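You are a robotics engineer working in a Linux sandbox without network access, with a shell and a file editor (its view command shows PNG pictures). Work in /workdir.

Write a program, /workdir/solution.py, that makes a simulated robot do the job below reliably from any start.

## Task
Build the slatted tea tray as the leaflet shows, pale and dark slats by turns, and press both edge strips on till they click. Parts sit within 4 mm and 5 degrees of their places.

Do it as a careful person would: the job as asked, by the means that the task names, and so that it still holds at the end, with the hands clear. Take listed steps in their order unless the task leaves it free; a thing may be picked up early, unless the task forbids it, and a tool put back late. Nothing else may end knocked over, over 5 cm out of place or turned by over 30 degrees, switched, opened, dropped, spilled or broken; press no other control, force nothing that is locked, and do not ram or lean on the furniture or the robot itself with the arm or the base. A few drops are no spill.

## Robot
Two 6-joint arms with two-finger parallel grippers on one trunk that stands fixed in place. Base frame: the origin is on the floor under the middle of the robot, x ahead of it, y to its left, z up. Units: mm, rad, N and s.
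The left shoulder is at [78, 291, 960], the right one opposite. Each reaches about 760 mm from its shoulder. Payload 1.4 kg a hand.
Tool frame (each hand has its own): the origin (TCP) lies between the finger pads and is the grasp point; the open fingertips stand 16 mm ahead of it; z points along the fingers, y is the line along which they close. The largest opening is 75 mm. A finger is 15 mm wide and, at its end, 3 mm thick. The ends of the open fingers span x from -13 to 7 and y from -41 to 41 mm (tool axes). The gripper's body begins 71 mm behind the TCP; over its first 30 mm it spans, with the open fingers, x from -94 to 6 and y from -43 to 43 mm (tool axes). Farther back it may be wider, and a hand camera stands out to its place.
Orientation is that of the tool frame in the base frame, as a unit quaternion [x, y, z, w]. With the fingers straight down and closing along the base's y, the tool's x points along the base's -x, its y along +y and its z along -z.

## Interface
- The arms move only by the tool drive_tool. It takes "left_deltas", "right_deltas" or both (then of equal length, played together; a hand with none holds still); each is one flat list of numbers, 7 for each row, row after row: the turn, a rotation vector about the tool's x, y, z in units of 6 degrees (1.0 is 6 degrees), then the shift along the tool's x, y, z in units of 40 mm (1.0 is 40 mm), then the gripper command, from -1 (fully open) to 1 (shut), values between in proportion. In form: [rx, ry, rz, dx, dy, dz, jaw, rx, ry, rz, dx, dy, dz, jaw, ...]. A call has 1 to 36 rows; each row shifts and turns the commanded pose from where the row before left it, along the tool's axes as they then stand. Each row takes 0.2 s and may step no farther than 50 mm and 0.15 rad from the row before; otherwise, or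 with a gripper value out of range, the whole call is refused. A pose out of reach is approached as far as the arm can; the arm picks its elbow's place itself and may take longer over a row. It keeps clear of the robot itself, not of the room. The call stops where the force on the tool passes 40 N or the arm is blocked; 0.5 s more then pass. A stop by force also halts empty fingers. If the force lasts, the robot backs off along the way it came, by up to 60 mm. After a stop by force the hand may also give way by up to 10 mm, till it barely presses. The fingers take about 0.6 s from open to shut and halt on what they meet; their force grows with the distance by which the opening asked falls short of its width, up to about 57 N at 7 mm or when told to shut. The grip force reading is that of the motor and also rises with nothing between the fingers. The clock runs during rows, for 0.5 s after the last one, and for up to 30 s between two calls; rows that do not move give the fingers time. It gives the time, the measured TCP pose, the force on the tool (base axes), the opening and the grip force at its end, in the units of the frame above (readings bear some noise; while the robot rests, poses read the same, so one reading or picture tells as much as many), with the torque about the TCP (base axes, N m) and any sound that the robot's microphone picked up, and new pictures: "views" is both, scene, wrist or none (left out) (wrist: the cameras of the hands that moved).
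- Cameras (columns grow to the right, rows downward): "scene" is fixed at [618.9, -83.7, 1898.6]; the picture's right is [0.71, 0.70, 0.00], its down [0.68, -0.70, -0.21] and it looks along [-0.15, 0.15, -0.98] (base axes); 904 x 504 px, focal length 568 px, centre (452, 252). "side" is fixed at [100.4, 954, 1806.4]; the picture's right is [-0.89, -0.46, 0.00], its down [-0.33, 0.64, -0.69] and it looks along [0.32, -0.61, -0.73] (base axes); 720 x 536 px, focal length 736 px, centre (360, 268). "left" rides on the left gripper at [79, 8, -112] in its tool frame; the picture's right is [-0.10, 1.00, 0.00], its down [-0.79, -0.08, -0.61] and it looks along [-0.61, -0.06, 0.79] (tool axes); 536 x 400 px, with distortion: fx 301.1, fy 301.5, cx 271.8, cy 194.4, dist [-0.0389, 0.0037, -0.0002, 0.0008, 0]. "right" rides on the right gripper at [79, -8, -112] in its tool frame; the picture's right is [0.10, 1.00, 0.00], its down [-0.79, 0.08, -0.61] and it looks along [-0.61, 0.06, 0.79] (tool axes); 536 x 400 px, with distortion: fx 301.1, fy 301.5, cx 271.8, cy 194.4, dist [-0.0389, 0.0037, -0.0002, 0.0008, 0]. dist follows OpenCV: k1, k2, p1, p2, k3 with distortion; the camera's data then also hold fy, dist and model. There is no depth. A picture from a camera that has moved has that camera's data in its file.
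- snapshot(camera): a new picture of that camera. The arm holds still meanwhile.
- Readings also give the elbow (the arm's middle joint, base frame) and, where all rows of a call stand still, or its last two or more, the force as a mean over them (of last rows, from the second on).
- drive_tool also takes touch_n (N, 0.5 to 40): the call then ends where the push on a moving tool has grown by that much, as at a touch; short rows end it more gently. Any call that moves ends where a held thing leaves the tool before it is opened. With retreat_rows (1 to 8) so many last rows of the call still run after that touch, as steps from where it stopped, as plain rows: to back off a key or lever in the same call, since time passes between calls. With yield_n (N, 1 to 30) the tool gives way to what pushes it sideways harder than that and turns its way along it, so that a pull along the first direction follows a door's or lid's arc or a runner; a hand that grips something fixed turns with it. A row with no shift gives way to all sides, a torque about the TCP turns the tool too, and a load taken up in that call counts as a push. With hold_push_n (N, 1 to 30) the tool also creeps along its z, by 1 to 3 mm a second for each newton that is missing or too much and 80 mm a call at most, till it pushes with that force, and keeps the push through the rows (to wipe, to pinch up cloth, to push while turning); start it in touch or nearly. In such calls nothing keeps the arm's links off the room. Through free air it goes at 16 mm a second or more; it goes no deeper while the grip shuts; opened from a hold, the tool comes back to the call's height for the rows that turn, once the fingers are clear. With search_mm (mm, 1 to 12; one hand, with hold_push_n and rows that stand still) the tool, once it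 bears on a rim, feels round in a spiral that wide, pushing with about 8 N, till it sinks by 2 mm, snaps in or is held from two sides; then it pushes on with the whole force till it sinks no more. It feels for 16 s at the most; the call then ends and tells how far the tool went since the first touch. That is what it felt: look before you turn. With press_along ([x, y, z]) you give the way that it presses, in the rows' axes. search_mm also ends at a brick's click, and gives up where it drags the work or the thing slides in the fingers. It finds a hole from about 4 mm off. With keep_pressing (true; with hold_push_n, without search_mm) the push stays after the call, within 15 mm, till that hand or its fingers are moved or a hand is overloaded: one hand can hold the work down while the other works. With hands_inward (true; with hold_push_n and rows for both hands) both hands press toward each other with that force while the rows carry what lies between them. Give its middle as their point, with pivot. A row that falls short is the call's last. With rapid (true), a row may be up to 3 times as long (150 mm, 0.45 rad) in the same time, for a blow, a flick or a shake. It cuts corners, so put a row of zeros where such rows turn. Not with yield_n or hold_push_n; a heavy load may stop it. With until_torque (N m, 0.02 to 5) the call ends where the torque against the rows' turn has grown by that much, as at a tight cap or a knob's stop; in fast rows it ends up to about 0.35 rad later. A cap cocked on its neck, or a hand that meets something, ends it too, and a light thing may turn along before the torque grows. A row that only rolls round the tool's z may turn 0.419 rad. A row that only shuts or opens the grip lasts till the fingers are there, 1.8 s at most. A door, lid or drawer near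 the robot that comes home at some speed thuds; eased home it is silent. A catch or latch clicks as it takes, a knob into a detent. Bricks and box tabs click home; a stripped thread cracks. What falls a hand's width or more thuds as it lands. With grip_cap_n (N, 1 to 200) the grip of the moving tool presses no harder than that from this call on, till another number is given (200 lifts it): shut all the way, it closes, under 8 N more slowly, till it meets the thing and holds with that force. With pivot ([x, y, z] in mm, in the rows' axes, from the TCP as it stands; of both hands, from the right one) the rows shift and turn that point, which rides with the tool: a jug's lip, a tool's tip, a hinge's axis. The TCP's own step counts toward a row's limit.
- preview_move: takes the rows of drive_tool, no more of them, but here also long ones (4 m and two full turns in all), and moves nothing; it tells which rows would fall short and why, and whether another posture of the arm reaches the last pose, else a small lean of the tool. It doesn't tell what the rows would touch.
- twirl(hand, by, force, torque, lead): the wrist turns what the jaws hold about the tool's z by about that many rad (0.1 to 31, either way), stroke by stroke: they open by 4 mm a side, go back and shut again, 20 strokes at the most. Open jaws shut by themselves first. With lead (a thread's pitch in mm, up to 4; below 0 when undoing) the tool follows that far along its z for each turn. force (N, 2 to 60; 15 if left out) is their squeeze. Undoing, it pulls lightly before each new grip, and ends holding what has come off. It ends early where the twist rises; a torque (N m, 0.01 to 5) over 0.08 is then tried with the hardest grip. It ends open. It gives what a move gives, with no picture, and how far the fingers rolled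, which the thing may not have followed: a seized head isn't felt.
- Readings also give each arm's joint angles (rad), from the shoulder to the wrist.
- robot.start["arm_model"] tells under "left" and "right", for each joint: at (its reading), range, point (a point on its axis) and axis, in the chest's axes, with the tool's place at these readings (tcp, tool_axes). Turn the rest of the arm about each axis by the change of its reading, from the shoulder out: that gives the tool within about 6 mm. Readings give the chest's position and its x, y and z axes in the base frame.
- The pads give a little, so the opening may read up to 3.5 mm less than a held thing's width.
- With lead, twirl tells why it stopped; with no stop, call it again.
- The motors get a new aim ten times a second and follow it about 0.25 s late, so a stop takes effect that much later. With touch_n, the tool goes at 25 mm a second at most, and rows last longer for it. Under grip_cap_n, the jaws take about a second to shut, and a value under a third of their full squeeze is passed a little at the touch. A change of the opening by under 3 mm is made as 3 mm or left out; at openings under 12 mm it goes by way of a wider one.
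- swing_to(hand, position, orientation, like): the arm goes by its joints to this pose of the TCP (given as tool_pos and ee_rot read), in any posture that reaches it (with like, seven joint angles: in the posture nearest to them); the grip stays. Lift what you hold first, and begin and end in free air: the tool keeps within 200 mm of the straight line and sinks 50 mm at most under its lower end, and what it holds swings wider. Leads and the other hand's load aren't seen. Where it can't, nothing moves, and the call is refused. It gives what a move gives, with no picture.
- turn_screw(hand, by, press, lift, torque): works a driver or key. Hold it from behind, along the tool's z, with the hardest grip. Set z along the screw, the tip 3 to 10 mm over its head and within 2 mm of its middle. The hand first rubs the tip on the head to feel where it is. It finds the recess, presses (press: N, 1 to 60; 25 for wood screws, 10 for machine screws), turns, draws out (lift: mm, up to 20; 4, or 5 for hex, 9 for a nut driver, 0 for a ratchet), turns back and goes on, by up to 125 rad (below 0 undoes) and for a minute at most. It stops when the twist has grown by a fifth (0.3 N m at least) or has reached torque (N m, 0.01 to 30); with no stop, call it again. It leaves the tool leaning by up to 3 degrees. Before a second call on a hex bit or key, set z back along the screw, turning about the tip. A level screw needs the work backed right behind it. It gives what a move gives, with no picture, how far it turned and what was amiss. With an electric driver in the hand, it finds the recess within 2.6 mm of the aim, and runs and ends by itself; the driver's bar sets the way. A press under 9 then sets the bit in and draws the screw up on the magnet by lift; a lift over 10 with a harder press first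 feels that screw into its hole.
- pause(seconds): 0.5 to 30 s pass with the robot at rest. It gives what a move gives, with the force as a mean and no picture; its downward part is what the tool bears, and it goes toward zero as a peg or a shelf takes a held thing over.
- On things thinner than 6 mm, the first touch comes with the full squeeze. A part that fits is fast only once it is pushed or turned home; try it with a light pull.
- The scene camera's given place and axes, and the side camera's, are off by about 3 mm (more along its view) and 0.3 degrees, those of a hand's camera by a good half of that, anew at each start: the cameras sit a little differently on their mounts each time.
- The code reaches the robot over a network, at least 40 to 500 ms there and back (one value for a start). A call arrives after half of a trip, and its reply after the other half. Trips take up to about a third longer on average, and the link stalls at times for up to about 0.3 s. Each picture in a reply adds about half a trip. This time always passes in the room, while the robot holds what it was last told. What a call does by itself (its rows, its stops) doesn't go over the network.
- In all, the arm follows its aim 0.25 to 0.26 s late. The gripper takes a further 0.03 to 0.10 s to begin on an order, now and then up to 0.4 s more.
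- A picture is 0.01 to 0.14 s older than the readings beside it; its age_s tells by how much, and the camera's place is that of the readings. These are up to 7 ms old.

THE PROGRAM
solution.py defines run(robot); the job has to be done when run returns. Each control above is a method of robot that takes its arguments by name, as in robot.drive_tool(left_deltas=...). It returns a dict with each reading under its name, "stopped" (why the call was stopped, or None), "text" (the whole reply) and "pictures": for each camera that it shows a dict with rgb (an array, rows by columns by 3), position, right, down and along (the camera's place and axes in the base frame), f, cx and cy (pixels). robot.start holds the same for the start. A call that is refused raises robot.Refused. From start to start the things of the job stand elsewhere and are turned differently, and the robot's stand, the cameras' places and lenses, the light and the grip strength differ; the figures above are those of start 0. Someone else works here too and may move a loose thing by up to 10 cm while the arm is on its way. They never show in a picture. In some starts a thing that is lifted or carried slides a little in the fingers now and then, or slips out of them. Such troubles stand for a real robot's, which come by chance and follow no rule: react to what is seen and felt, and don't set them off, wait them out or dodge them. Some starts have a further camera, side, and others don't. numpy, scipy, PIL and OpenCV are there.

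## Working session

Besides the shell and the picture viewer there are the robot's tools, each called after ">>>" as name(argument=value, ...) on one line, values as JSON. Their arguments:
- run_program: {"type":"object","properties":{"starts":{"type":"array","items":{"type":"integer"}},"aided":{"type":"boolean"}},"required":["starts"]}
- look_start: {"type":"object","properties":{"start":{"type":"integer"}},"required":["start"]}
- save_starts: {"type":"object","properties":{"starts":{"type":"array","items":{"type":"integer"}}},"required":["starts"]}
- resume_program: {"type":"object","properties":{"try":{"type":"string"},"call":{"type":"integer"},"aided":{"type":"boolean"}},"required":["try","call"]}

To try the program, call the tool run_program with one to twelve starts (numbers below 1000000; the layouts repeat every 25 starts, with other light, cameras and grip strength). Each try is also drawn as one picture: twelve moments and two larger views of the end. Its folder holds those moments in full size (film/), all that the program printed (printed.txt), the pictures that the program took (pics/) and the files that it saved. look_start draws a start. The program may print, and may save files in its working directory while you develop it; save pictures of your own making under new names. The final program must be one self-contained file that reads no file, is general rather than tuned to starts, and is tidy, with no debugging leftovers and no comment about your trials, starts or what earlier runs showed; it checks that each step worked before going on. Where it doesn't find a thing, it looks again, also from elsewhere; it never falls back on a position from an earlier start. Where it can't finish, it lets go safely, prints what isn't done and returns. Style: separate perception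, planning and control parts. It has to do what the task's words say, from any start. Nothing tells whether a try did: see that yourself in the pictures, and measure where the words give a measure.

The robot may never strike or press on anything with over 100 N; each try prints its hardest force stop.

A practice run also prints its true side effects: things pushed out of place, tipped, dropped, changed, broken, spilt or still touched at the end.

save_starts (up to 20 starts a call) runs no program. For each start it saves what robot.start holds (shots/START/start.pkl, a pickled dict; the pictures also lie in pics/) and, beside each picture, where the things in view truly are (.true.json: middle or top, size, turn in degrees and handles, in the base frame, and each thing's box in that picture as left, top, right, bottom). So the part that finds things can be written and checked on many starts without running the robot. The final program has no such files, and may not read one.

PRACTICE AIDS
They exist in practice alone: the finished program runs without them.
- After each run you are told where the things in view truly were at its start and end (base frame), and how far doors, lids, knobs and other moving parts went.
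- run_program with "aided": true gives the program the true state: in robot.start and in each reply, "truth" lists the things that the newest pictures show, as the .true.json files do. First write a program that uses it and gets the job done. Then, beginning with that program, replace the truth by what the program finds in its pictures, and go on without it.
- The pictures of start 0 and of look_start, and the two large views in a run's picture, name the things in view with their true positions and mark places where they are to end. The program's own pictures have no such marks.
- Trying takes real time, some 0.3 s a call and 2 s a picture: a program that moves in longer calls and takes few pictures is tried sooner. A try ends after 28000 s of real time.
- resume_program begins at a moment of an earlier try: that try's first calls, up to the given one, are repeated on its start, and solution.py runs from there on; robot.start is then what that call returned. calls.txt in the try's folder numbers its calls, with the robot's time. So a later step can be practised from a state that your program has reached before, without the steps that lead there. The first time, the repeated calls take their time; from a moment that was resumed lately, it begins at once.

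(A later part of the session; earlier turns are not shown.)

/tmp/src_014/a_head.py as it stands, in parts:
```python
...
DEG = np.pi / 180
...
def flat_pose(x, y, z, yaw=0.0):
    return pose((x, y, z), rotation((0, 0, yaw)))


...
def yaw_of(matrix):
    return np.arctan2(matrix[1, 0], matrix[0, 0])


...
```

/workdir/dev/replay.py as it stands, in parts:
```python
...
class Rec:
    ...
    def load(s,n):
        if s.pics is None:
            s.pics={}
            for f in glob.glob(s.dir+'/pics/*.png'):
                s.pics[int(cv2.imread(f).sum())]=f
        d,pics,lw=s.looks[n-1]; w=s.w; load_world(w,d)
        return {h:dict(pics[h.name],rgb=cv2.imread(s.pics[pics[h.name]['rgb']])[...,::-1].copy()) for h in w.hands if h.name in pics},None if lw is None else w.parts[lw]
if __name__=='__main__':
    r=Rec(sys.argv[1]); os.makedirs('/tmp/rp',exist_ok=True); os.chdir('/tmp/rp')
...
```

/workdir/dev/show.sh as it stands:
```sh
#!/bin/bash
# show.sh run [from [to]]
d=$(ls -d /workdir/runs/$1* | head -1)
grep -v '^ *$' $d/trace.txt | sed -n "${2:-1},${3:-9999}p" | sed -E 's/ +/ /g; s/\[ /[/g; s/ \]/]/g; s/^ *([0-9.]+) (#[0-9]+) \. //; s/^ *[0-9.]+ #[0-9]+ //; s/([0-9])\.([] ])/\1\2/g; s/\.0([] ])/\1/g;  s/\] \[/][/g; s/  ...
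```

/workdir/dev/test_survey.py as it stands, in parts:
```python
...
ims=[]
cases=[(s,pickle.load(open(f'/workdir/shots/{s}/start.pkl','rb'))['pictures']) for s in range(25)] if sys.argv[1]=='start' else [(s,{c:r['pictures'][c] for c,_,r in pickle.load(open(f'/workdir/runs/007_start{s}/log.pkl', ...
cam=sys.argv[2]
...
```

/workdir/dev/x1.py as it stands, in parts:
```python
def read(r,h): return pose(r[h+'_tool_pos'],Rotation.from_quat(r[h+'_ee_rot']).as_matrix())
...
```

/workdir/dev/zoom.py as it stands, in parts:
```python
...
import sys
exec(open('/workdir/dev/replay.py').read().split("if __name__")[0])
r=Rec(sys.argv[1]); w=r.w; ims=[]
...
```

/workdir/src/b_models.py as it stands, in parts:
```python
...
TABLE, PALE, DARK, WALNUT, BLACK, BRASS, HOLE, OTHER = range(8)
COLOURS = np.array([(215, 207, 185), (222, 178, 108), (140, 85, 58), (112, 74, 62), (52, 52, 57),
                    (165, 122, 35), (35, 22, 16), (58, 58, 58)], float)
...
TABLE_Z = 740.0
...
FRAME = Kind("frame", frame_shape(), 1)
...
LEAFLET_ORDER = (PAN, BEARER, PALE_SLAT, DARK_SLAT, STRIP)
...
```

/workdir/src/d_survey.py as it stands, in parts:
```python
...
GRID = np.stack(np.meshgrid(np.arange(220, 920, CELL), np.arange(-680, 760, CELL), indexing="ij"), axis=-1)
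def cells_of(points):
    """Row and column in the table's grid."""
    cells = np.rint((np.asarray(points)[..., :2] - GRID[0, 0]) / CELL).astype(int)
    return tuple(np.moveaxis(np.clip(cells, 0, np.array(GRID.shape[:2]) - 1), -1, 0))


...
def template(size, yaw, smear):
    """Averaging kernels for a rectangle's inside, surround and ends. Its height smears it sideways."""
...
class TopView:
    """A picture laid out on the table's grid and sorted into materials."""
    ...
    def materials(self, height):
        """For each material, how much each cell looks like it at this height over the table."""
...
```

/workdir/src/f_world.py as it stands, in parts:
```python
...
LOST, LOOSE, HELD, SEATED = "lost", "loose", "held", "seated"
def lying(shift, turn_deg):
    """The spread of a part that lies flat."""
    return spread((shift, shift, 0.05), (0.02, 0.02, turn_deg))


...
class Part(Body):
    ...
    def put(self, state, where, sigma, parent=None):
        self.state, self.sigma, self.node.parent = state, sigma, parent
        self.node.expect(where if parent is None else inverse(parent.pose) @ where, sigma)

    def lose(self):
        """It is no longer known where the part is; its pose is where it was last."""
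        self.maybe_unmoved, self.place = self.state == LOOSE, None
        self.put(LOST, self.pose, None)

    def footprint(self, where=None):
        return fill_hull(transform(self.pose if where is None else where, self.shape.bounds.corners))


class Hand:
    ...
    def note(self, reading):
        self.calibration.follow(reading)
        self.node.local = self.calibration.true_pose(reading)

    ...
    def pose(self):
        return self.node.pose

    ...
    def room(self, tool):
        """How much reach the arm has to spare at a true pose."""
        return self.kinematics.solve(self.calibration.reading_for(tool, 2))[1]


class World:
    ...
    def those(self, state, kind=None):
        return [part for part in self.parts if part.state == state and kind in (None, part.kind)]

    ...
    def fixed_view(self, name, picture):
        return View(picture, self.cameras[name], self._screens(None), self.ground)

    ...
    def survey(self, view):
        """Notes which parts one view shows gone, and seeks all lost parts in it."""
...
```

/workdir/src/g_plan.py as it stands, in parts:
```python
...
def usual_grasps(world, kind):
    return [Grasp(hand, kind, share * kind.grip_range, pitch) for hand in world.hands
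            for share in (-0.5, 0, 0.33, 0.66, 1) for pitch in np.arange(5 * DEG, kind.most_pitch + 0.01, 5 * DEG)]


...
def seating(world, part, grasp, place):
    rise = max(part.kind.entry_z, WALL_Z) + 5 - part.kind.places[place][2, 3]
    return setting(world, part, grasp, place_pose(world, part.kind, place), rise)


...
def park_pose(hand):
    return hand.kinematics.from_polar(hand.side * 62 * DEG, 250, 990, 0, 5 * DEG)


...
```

View /tmp/m.jpg

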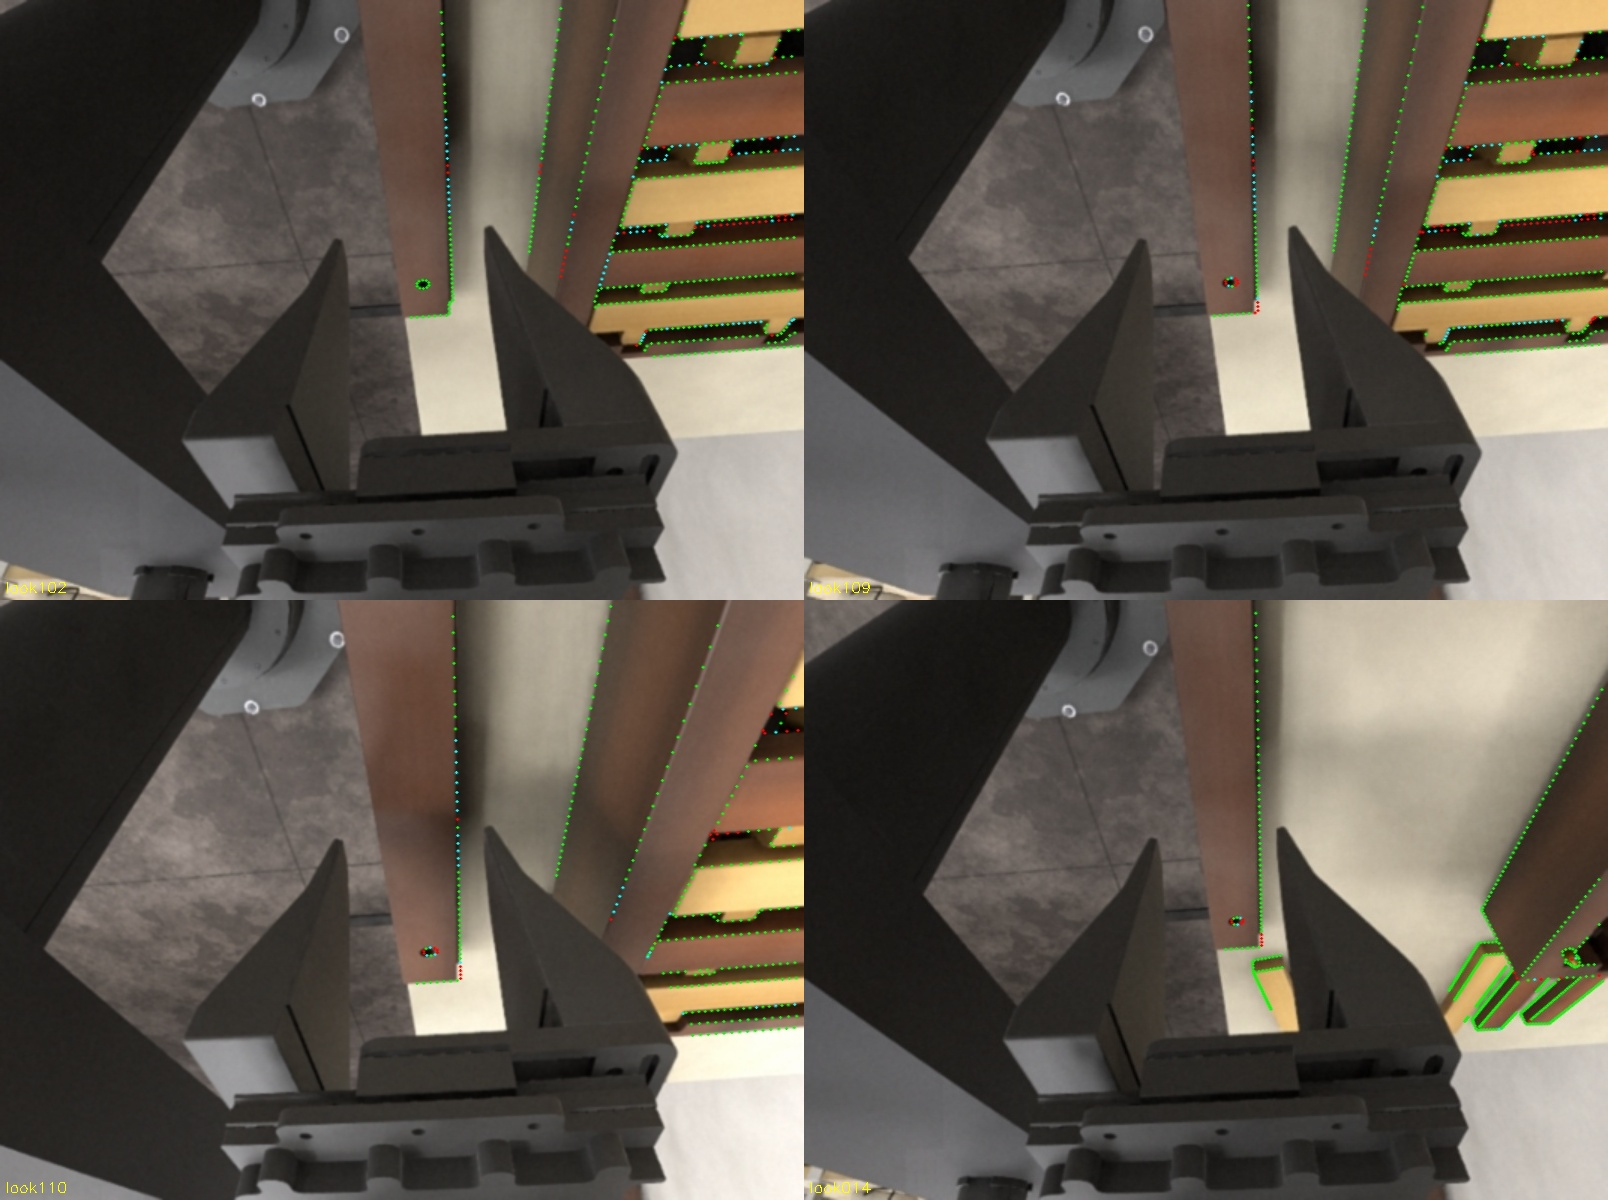

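```bash
cd /workdir; cat dev/test_survey.py | head -50; cat > /tmp/t3.py <<'EOF'
exec(open('/workdir/dev/replay.py').read().split("if __name__")[0])
ims=[];W=[]
for s in range(25):
    st=pickle.load(open('/workdir/shots/%d/start.pkl'%s,'rb')); w=World(st)
    for c in ('scene','side'):
        w.survey(w.fixed_view(c,st['pictures'][c]))
    im=np.full(GRID.shape[:2]+(3,),60,np.uint8); im[w.table]=(200,200,200); im[w.foreign]=(150,100,100)
    for p in w.those(LOOSE): im[p.footprint()]=COLOURS[p.kind.material][::-1]
    im=im[:200,70:440][::-1,::-1].copy()
    cv2.putText(im,'%d lost%d'%(s,len(w.those(LOST))),(3,14),0,0.5,(0,255,255)); ims.append(im)
cv2.imwrite('/tmp/lay.png',np.vstack([np.hstack(ims[k*5:k*5+5]) for k in range(5)]))
EOF
python3 /tmp/t3.py 2>&1 | grep -v SURVEY
```

```text
exec(open('/workdir/dev/lib.py').read())
sys.path.insert(0,'/workdir/dev'); from lay import things
NAME={'frame':'tea tray frame','bearer':'notched bearer'}
ims=[]
cases=[(s,pickle.load(open(f'/workdir/shots/{s}/start.pkl','rb'))['pictures']) for s in range(25)] if sys.argv[1]=='start' else [(s,{c:r['pictures'][c] for c,_,r in pickle.load(open(f'/workdir/runs/007_start{s}/log.pkl','rb'))[1:3]}) for s in (5,22,8,14)]
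cam=sys.argv[2]
for s,pics in cases:
    t0=time.time(); p=pics[cam]; top=TopView(View(p,Node(camera_pose(p)))); table=top.table_top(); known=[]; T=things(s); line=''
    im=np.clip(top._colours(7)[0],0,255).astype(np.uint8)[...,::-1].copy()
    for kind in KINDS:
        top.scores=[]; top.LEAST_SCORE=0.1
        F=top.find(kind,kind.count+1,known,table); line+=' | '+kind.name[:4]
        for k,(P,(_,sc)) in enumerate(zip(F,top.scores)):
            e=min((np.linalg.norm(np.array(t['centre'][:2])-P[:2,3]) for t in T if t['name']==NAME.get(kind.name,kind.name)),default=999)
            line+=' %d%s'%(sc*100,'' if e<15 else 'x')
            if k<kind.count and sc>0.68:
                known.append(Body(kind.shape,Node(P))); cv2.drawContours(im,cv2.findContours(fill_hull(transform(P,kind.shape.bounds.corners)).astype(np.uint8),0,1)[0],-1,(0,255,0) if e<15 else (0,0,255),1)
    cv2.drawContours(im,cv2.findContours(table.astype(np.uint8),0,1)[0],-1,(255,0,0),1)
    print(s,line,'%.1fs'%(time.time()-t0)); ims.append(im[::-1,::-1])
grid(ims,4,'/workdir/a.png')
```

View /tmp/lay.png

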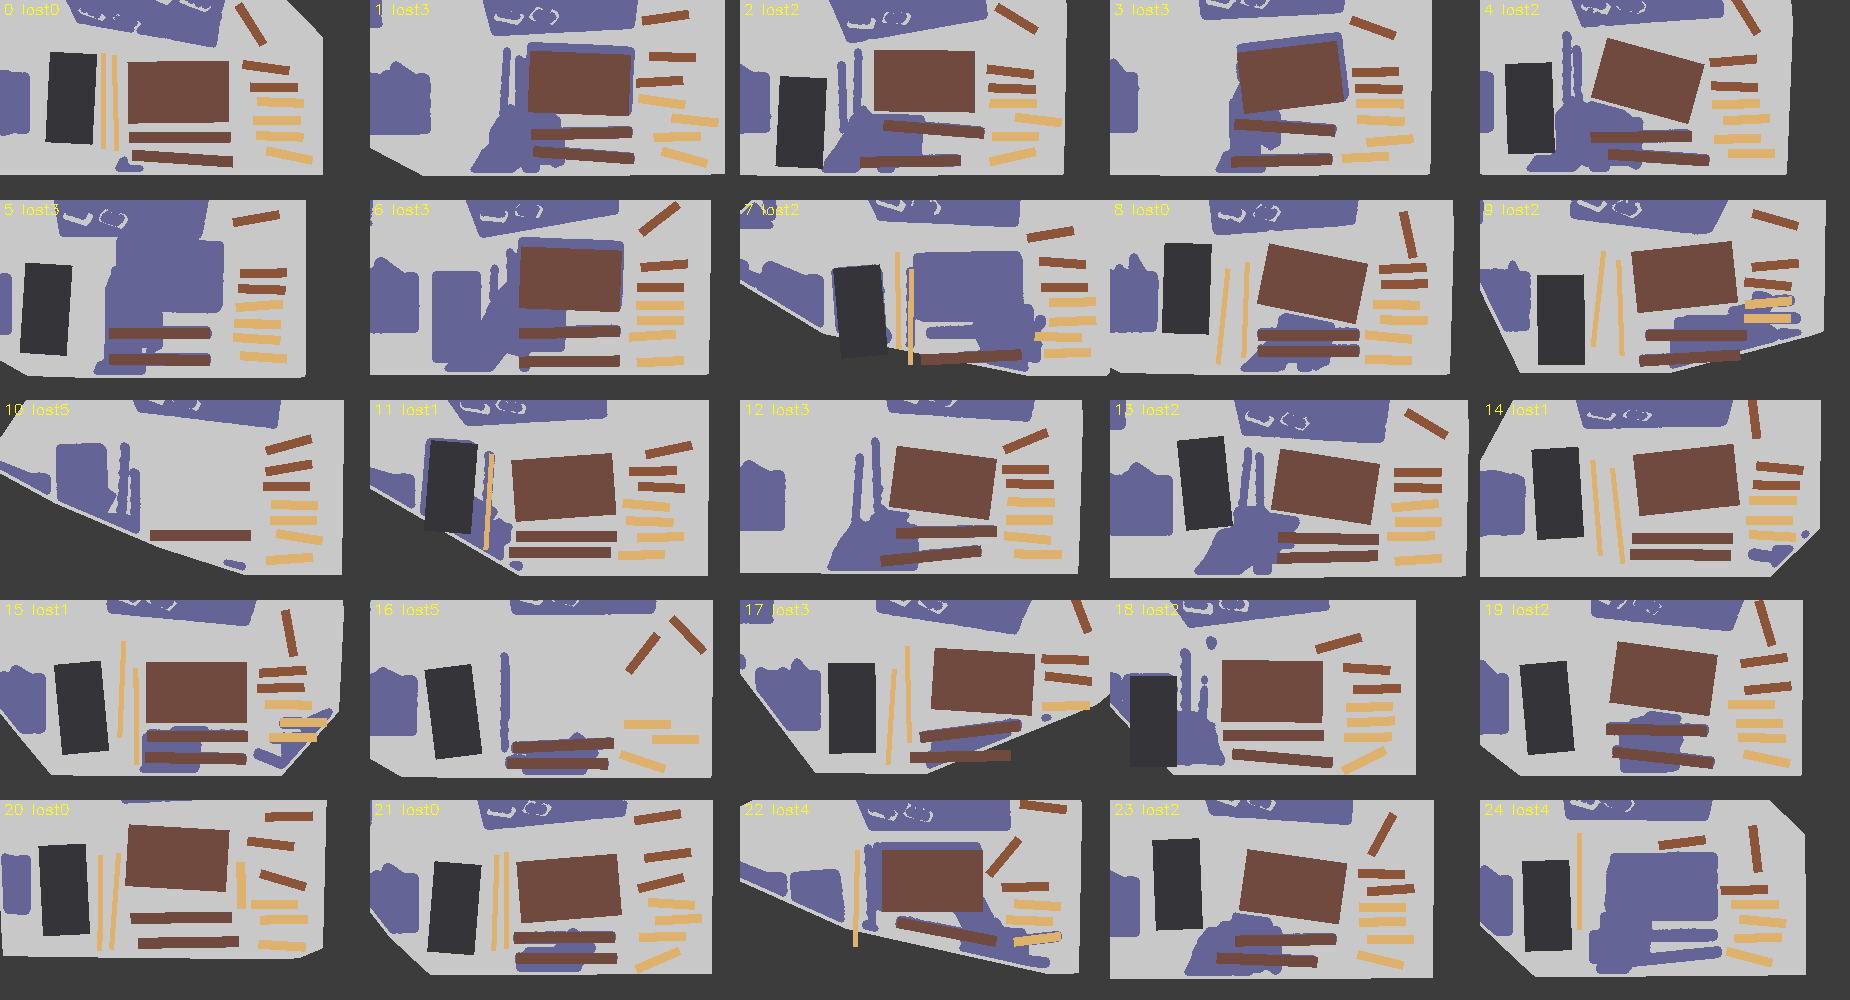

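```bash
cd /workdir; cat dev/lay.py | head -20; cat > /tmp/t4.py <<'EOF'
exec(open('/workdir/dev/replay.py').read().split("if __name__")[0])
st=pickle.load(open('/workdir/shots/0/start.pkl','rb')); w=World(st)
w.survey(w.fixed_view('scene',st['pictures']['scene']))
w.foreign[:]=False
for p in w.parts[1:]: p.lose()
for y in (20,80,135):
  for x in (455,470,485,500,515):
    w.frame.put(LOOSE,flat_pose(x,y,740,90*DEG),lying(1,1)); line=''
    for kind in LEAFLET_ORDER:
        part=w.those(LOST,kind)[0]
        for pl in range(kind.count):
            S=[s for g in usual_grasps(w,kind) for s in [seating(w,part,g,pl)] if s]
            b=min(S,key=lambda s:s.cost+s.grasp.cost,default=None)
            line+=' %s%s'%(kind.name[:2],'--' if b is None else '[%s o%d p%d r%d]'%(b.grasp.hand.name[0],b.grasp.offset,b.grasp.pitch/DEG+.1,b.grasp.hand.room(b.tool)))
    print(y,x,line)
EOF
python3 /tmp/t4.py 2>&1 | grep -v SURVEY
```

```text
import json,numpy as np,cv2,glob
T=[]
def things(s):
    d={}
    for f in sorted(glob.glob(f'/workdir/shots/{s}/pics/000_*.true.json')):
        j=json.load(open(f)); j=j if isinstance(j,list) else j.get('things',j)
        for t in j: d[(t['name'],tuple(t.get('centre',t.get('top'))))]=t
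    return list(d.values())
if __name__=='__main__':
  for s in range(25):
    im=np.full((200,380,3),255,np.uint8); S=0.3
    px=lambda p:np.c_[(700-p[:,1])*S,(900-p[:,0])*S]
    line=[]
    for t in things(s):
        c=np.array(t['centre'][:2]); a=np.radians(t.get('yaw',0)); L,W=t['size'][:2]
        R=np.array([[np.cos(a),-np.sin(a)],[np.sin(a),np.cos(a)]])
        p=np.array([[1,1],[1,-1],[-1,-1],[-1,1]])*[L/2,W/2]@R.T+c
        col={'pale slat':(0,190,255),'dark slat':(0,60,160),'edge strip':(120,0,120),'notched bearer':(0,160,0),'drip pan':(0,0,0),'tea tray frame':(200,0,0)}.get(t['name'],(150,150,150))
        cv2.polylines(im,[(px(p)*16).astype(np.int32)],True,col,1,cv2.LINE_AA,4)
        if t['name']=='dark slat':
20 455  dr[l o0 p10 r48] be[l o18 p15 r34] be[l o0 p10 r60] pa[r o0 p10 r63] pa[r o0 p10 r42] pa[l o0 p10 r57] pa[l o0 p10 r69] da[r o0 p10 r56] da[l o0 p10 r43] da[l o0 p10 r63] ed[l o39 p25 r25] ed[l o0 p10 r62]
20 470  dr[l o0 p10 r36] be[l o18 p20 r31] be[l o0 p10 r56] pa[r o0 p10 r58] pa[r o0 p10 r30] pa[l o0 p10 r51] pa[l o0 p10 r65] da[r o0 p10 r49] da[l o0 p10 r31] da[l o0 p10 r59] ed[l o39 p30 r20] ed[l o0 p10 r58]
20 485  dr[l o0 p15 r36] be[l o18 p25 r28] be[l o0 p10 r51] pa[r o0 p10 r54] pa[r o0 p15 r36] pa[l o0 p10 r38] pa[l o0 p10 r60] da[r o0 p10 r37] da[l o0 p15 r37] da[l o0 p10 r54] ed[l o60 p30 r11] ed[l o0 p10 r54]
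20 500  dr[l o0 p20 r35] be[l o18 p30 r23] be[l o0 p10 r41] pa[r o0 p10 r40] pa[r o0 p15 r24] pa[l o0 p10 r25] pa[l o0 p10 r55] da[r o0 p15 r43] da[l o0 p15 r25] da[l o0 p10 r42] ed-- ed[l o0 p10 r50]
20 515  dr[l o0 p25 r32] be[l o56 p30 r20] be[l o0 p10 r29] pa[r o0 p10 r27] pa[r o0 p20 r30] pa[l o0 p15 r32] pa[l o0 p10 r42] da[r o0 p15 r30] da[l o0 p20 r32] da[l o0 p10 r28] ed-- ed[l o0 p10 r46]
80 455  dr[l o0 p10 r64] be[l o0 p10 r42] be[l o0 p10 r69] pa[r o0 p10 r49] pa[l o0 p10 r54] pa[l o0 p10 r67] pa[l o0 p10 r75] da[l o0 p10 r35] da[l o0 p10 r61] da[l o0 p10 r71] ed[l o0 p20 r23] ed[l o0 p10 r69]
80 470  dr[l o0 p10 r59] be[l o0 p10 r29] be[l o0 p10 r65] pa[r o0 p10 r37] pa[l o0 p10 r44] pa[l o0 p10 r63] pa[l o0 p10 r71] da[l o0 p15 r41] da[l o0 p10 r56] da[l o0 p10 r67] ed[l o19 p25 r23] ed[l o0 p10 r66]
80 485  dr[l o0 p10 r54] be[l o0 p15 r25] be[l o0 p10 r61] pa[r o0 p10 r25] pa[l o0 p10 r31] pa[l o0 p10 r58] pa[l o0 p10 r67] da[l o0 p15 r29] da[l o0 p10 r49] da[l o0 p10 r63] ed[l o39 p30 r19] ed[l o0 p10 r63]
80 500  dr[l o0 p10 r41] be[l o18 p20 r26] be[l o0 p10 r56] pa[r o0 p15 r31] pa[l o0 p15 r37] pa[l o0 p10 r51] pa[l o0 p10 r62] da[l o0 p20 r36] da[l o0 p10 r36] da[l o0 p10 r58] ed-- ed[l o0 p10 r59]
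80 515  dr[l o0 p15 r37] be[l o18 p30 r25] be[l o0 p10 r51] pa[r o6 p15 r24] pa[l o0 p15 r25] pa[l o0 p10 r37] pa[l o0 p10 r57] da[l o0 p20 r24] da[l o0 p15 r42] da[l o0 p10 r50] ed-- ed[l o0 p10 r55]
135 455  dr[l o0 p10 r70] be[l o0 p10 r51] be[l o0 p10 r74] pa[l o0 p10 r46] pa[l o0 p10 r64] pa[l o0 p10 r73] pa[l o0 p10 r78] da[l o0 p10 r57] da[l o0 p10 r69] da[l o0 p10 r76] ed[l o0 p10 r26] ed[l o0 p10 r73]
135 470  dr[l o0 p10 r65] be[l o0 p10 r45] be[l o0 p10 r70] pa[l o0 p10 r33] pa[l o0 p10 r60] pa[l o0 p10 r69] pa[l o0 p10 r74] da[l o0 p10 r53] da[l o0 p10 r65] da[l o0 p10 r72] ed[l o19 p15 r24] ed[l o0 p10 r70]
135 485  dr[l o0 p10 r61] be[l o0 p10 r36] be[l o0 p10 r66] pa[l o0 p15 r40] pa[l o0 p10 r55] pa[l o0 p10 r65] pa[l o0 p10 r70] da[l o0 p10 r40] da[l o0 p10 r61] da[l o0 p10 r68] ed[l o19 p25 r20] ed[l o0 p10 r67]
135 500  dr[l o0 p10 r55] be[l o0 p15 r29] be[l o0 p10 r62] pa[l o0 p15 r27] pa[l o0 p10 r43] pa[l o0 p10 r60] pa[l o0 p10 r66] da[l o0 p10 r27] da[l o0 p10 r56] da[l o0 p10 r64] ed[l o39 p30 r11] ed[l o0 p10 r64]
135 515  dr[l o0 p10 r49] be[l o18 p20 r25] be[l o0 p10 r58] pa[l o0 p20 r34] pa[l o0 p10 r30] pa[l o0 p10 r55] pa[l o0 p10 r61] da[l o0 p15 r34] da[l o0 p10 r44] da[l o0 p10 r59] ed-- ed[l o0 p10 r60]
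```

```bash
cd /workdir; cat > /tmp/t1.py <<'EOF'
exec(open('/workdir/dev/replay.py').read().split("if __name__")[0])
r=Rec('017_start12'); pics,lw=r.load(90); w=r.w
for h in w.hands: h.note(park_pose(h))
for p in w.those(LOOSE): p.lose()
ims=[]
for cam,name in (('scene','583_scene'),('side','584_side')):
    p=dict(r.start['pictures'][cam],rgb=cv2.imread(r.dir+'/pics/'+name+'.png')[...,::-1].copy())
    v=w.fixed_view(cam,p); top=TopView(v); top.LEAST_SCORE=0.0
    m=top.materials(30)
    ims.append(np.vstack([np.dstack([m[BLACK],m[PALE],m[WALNUT]]),np.dstack([m[TABLE]]*3)])*255)
    for mats in ((WALNUT,PALE,BLACK),):
        import types
        kind=FRAME; height=60
        maps=top.materials(30); alike=np.max([maps[k] for k in mats],axis=0).astype(np.float32); table=w.table
        around=(maps[TABLE]*table+0.7*~table*(1-alike)).astype(np.float32)
        sight = np.array([520, 30, TABLE_Z]) - v.node.pose[:3, 3]; smear = sight[:2] / sight[2] * height
        c=cells_of(w.frame.pose[:3,3])
        print(cam,[cv2.filter2D(im,-1,k)[c] for im,k in zip((alike,around,alike*table),template(kind.size,yaw_of(w.frame.pose),smear))])
cv2.imwrite('/tmp/m.jpg',cv2.resize(np.hstack(ims).astype(np.uint8),None,fx=1.8,fy=1.8))
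EOF
python3 /tmp/t1.py; dev/show.sh 017_start12 506 520
```

```text
scene [np.float32(0.9144508), np.float32(0.9670296), np.float32(0.00053195254)]
side [np.float32(0.7835007), np.float32(0.5916874), np.float32(0.0067226207)]
recover
l [181.6 525 986.5]e[0.5 0.9 -1.2][-0.1 -0.1 -0]F[0.2 -2.3 0.1] o75 
l [182.2 525.7 985.4]e[0.7 0.6 -1.2][0 -0 0]F[-0.7 0.2 -0.7] o75 
r [178.2 -521.7 989.4]e[0.1 0 0][0 0 0]F[-0.1 0.1 0.2] o75 
r [178.2 -521.7 989.4]e[0 -0 -0][0 -0 -0]F[-0.2 0.8 -1] o75 
survey
SURVEY frame(458.3 22.1 740.0|89.0) seated lost lost seated seated seated seated seated seated seated seated seated
SURVEY lost seated lost lost seated seated seated seated seated seated seated seated seated
look_round
l [391.1 135.1 941.6]e[0.3 3.8 1.4][-0.2 -0 0]F[-2.5 1.9 -0.8] o75 
LOOK 97 FAILED l[0 0 0][0 0 0] 
l [421.5 229.5 892]e[2 1.2 2.2][-0.2 -0.6 0.1]F[-1.4 0.2 -0.6] o75 
LOOK 98 FAILED l[0 0 0][0 0 0] 
l [498.7 268.9 940.6]e[-1.2 -0.2 0.1][-0.3 -0.2 -0.6]F[-0.7 -0.7 -0.3] o75 
LOOK 99 FAILED l[0 0 0][0 0 0] 
```

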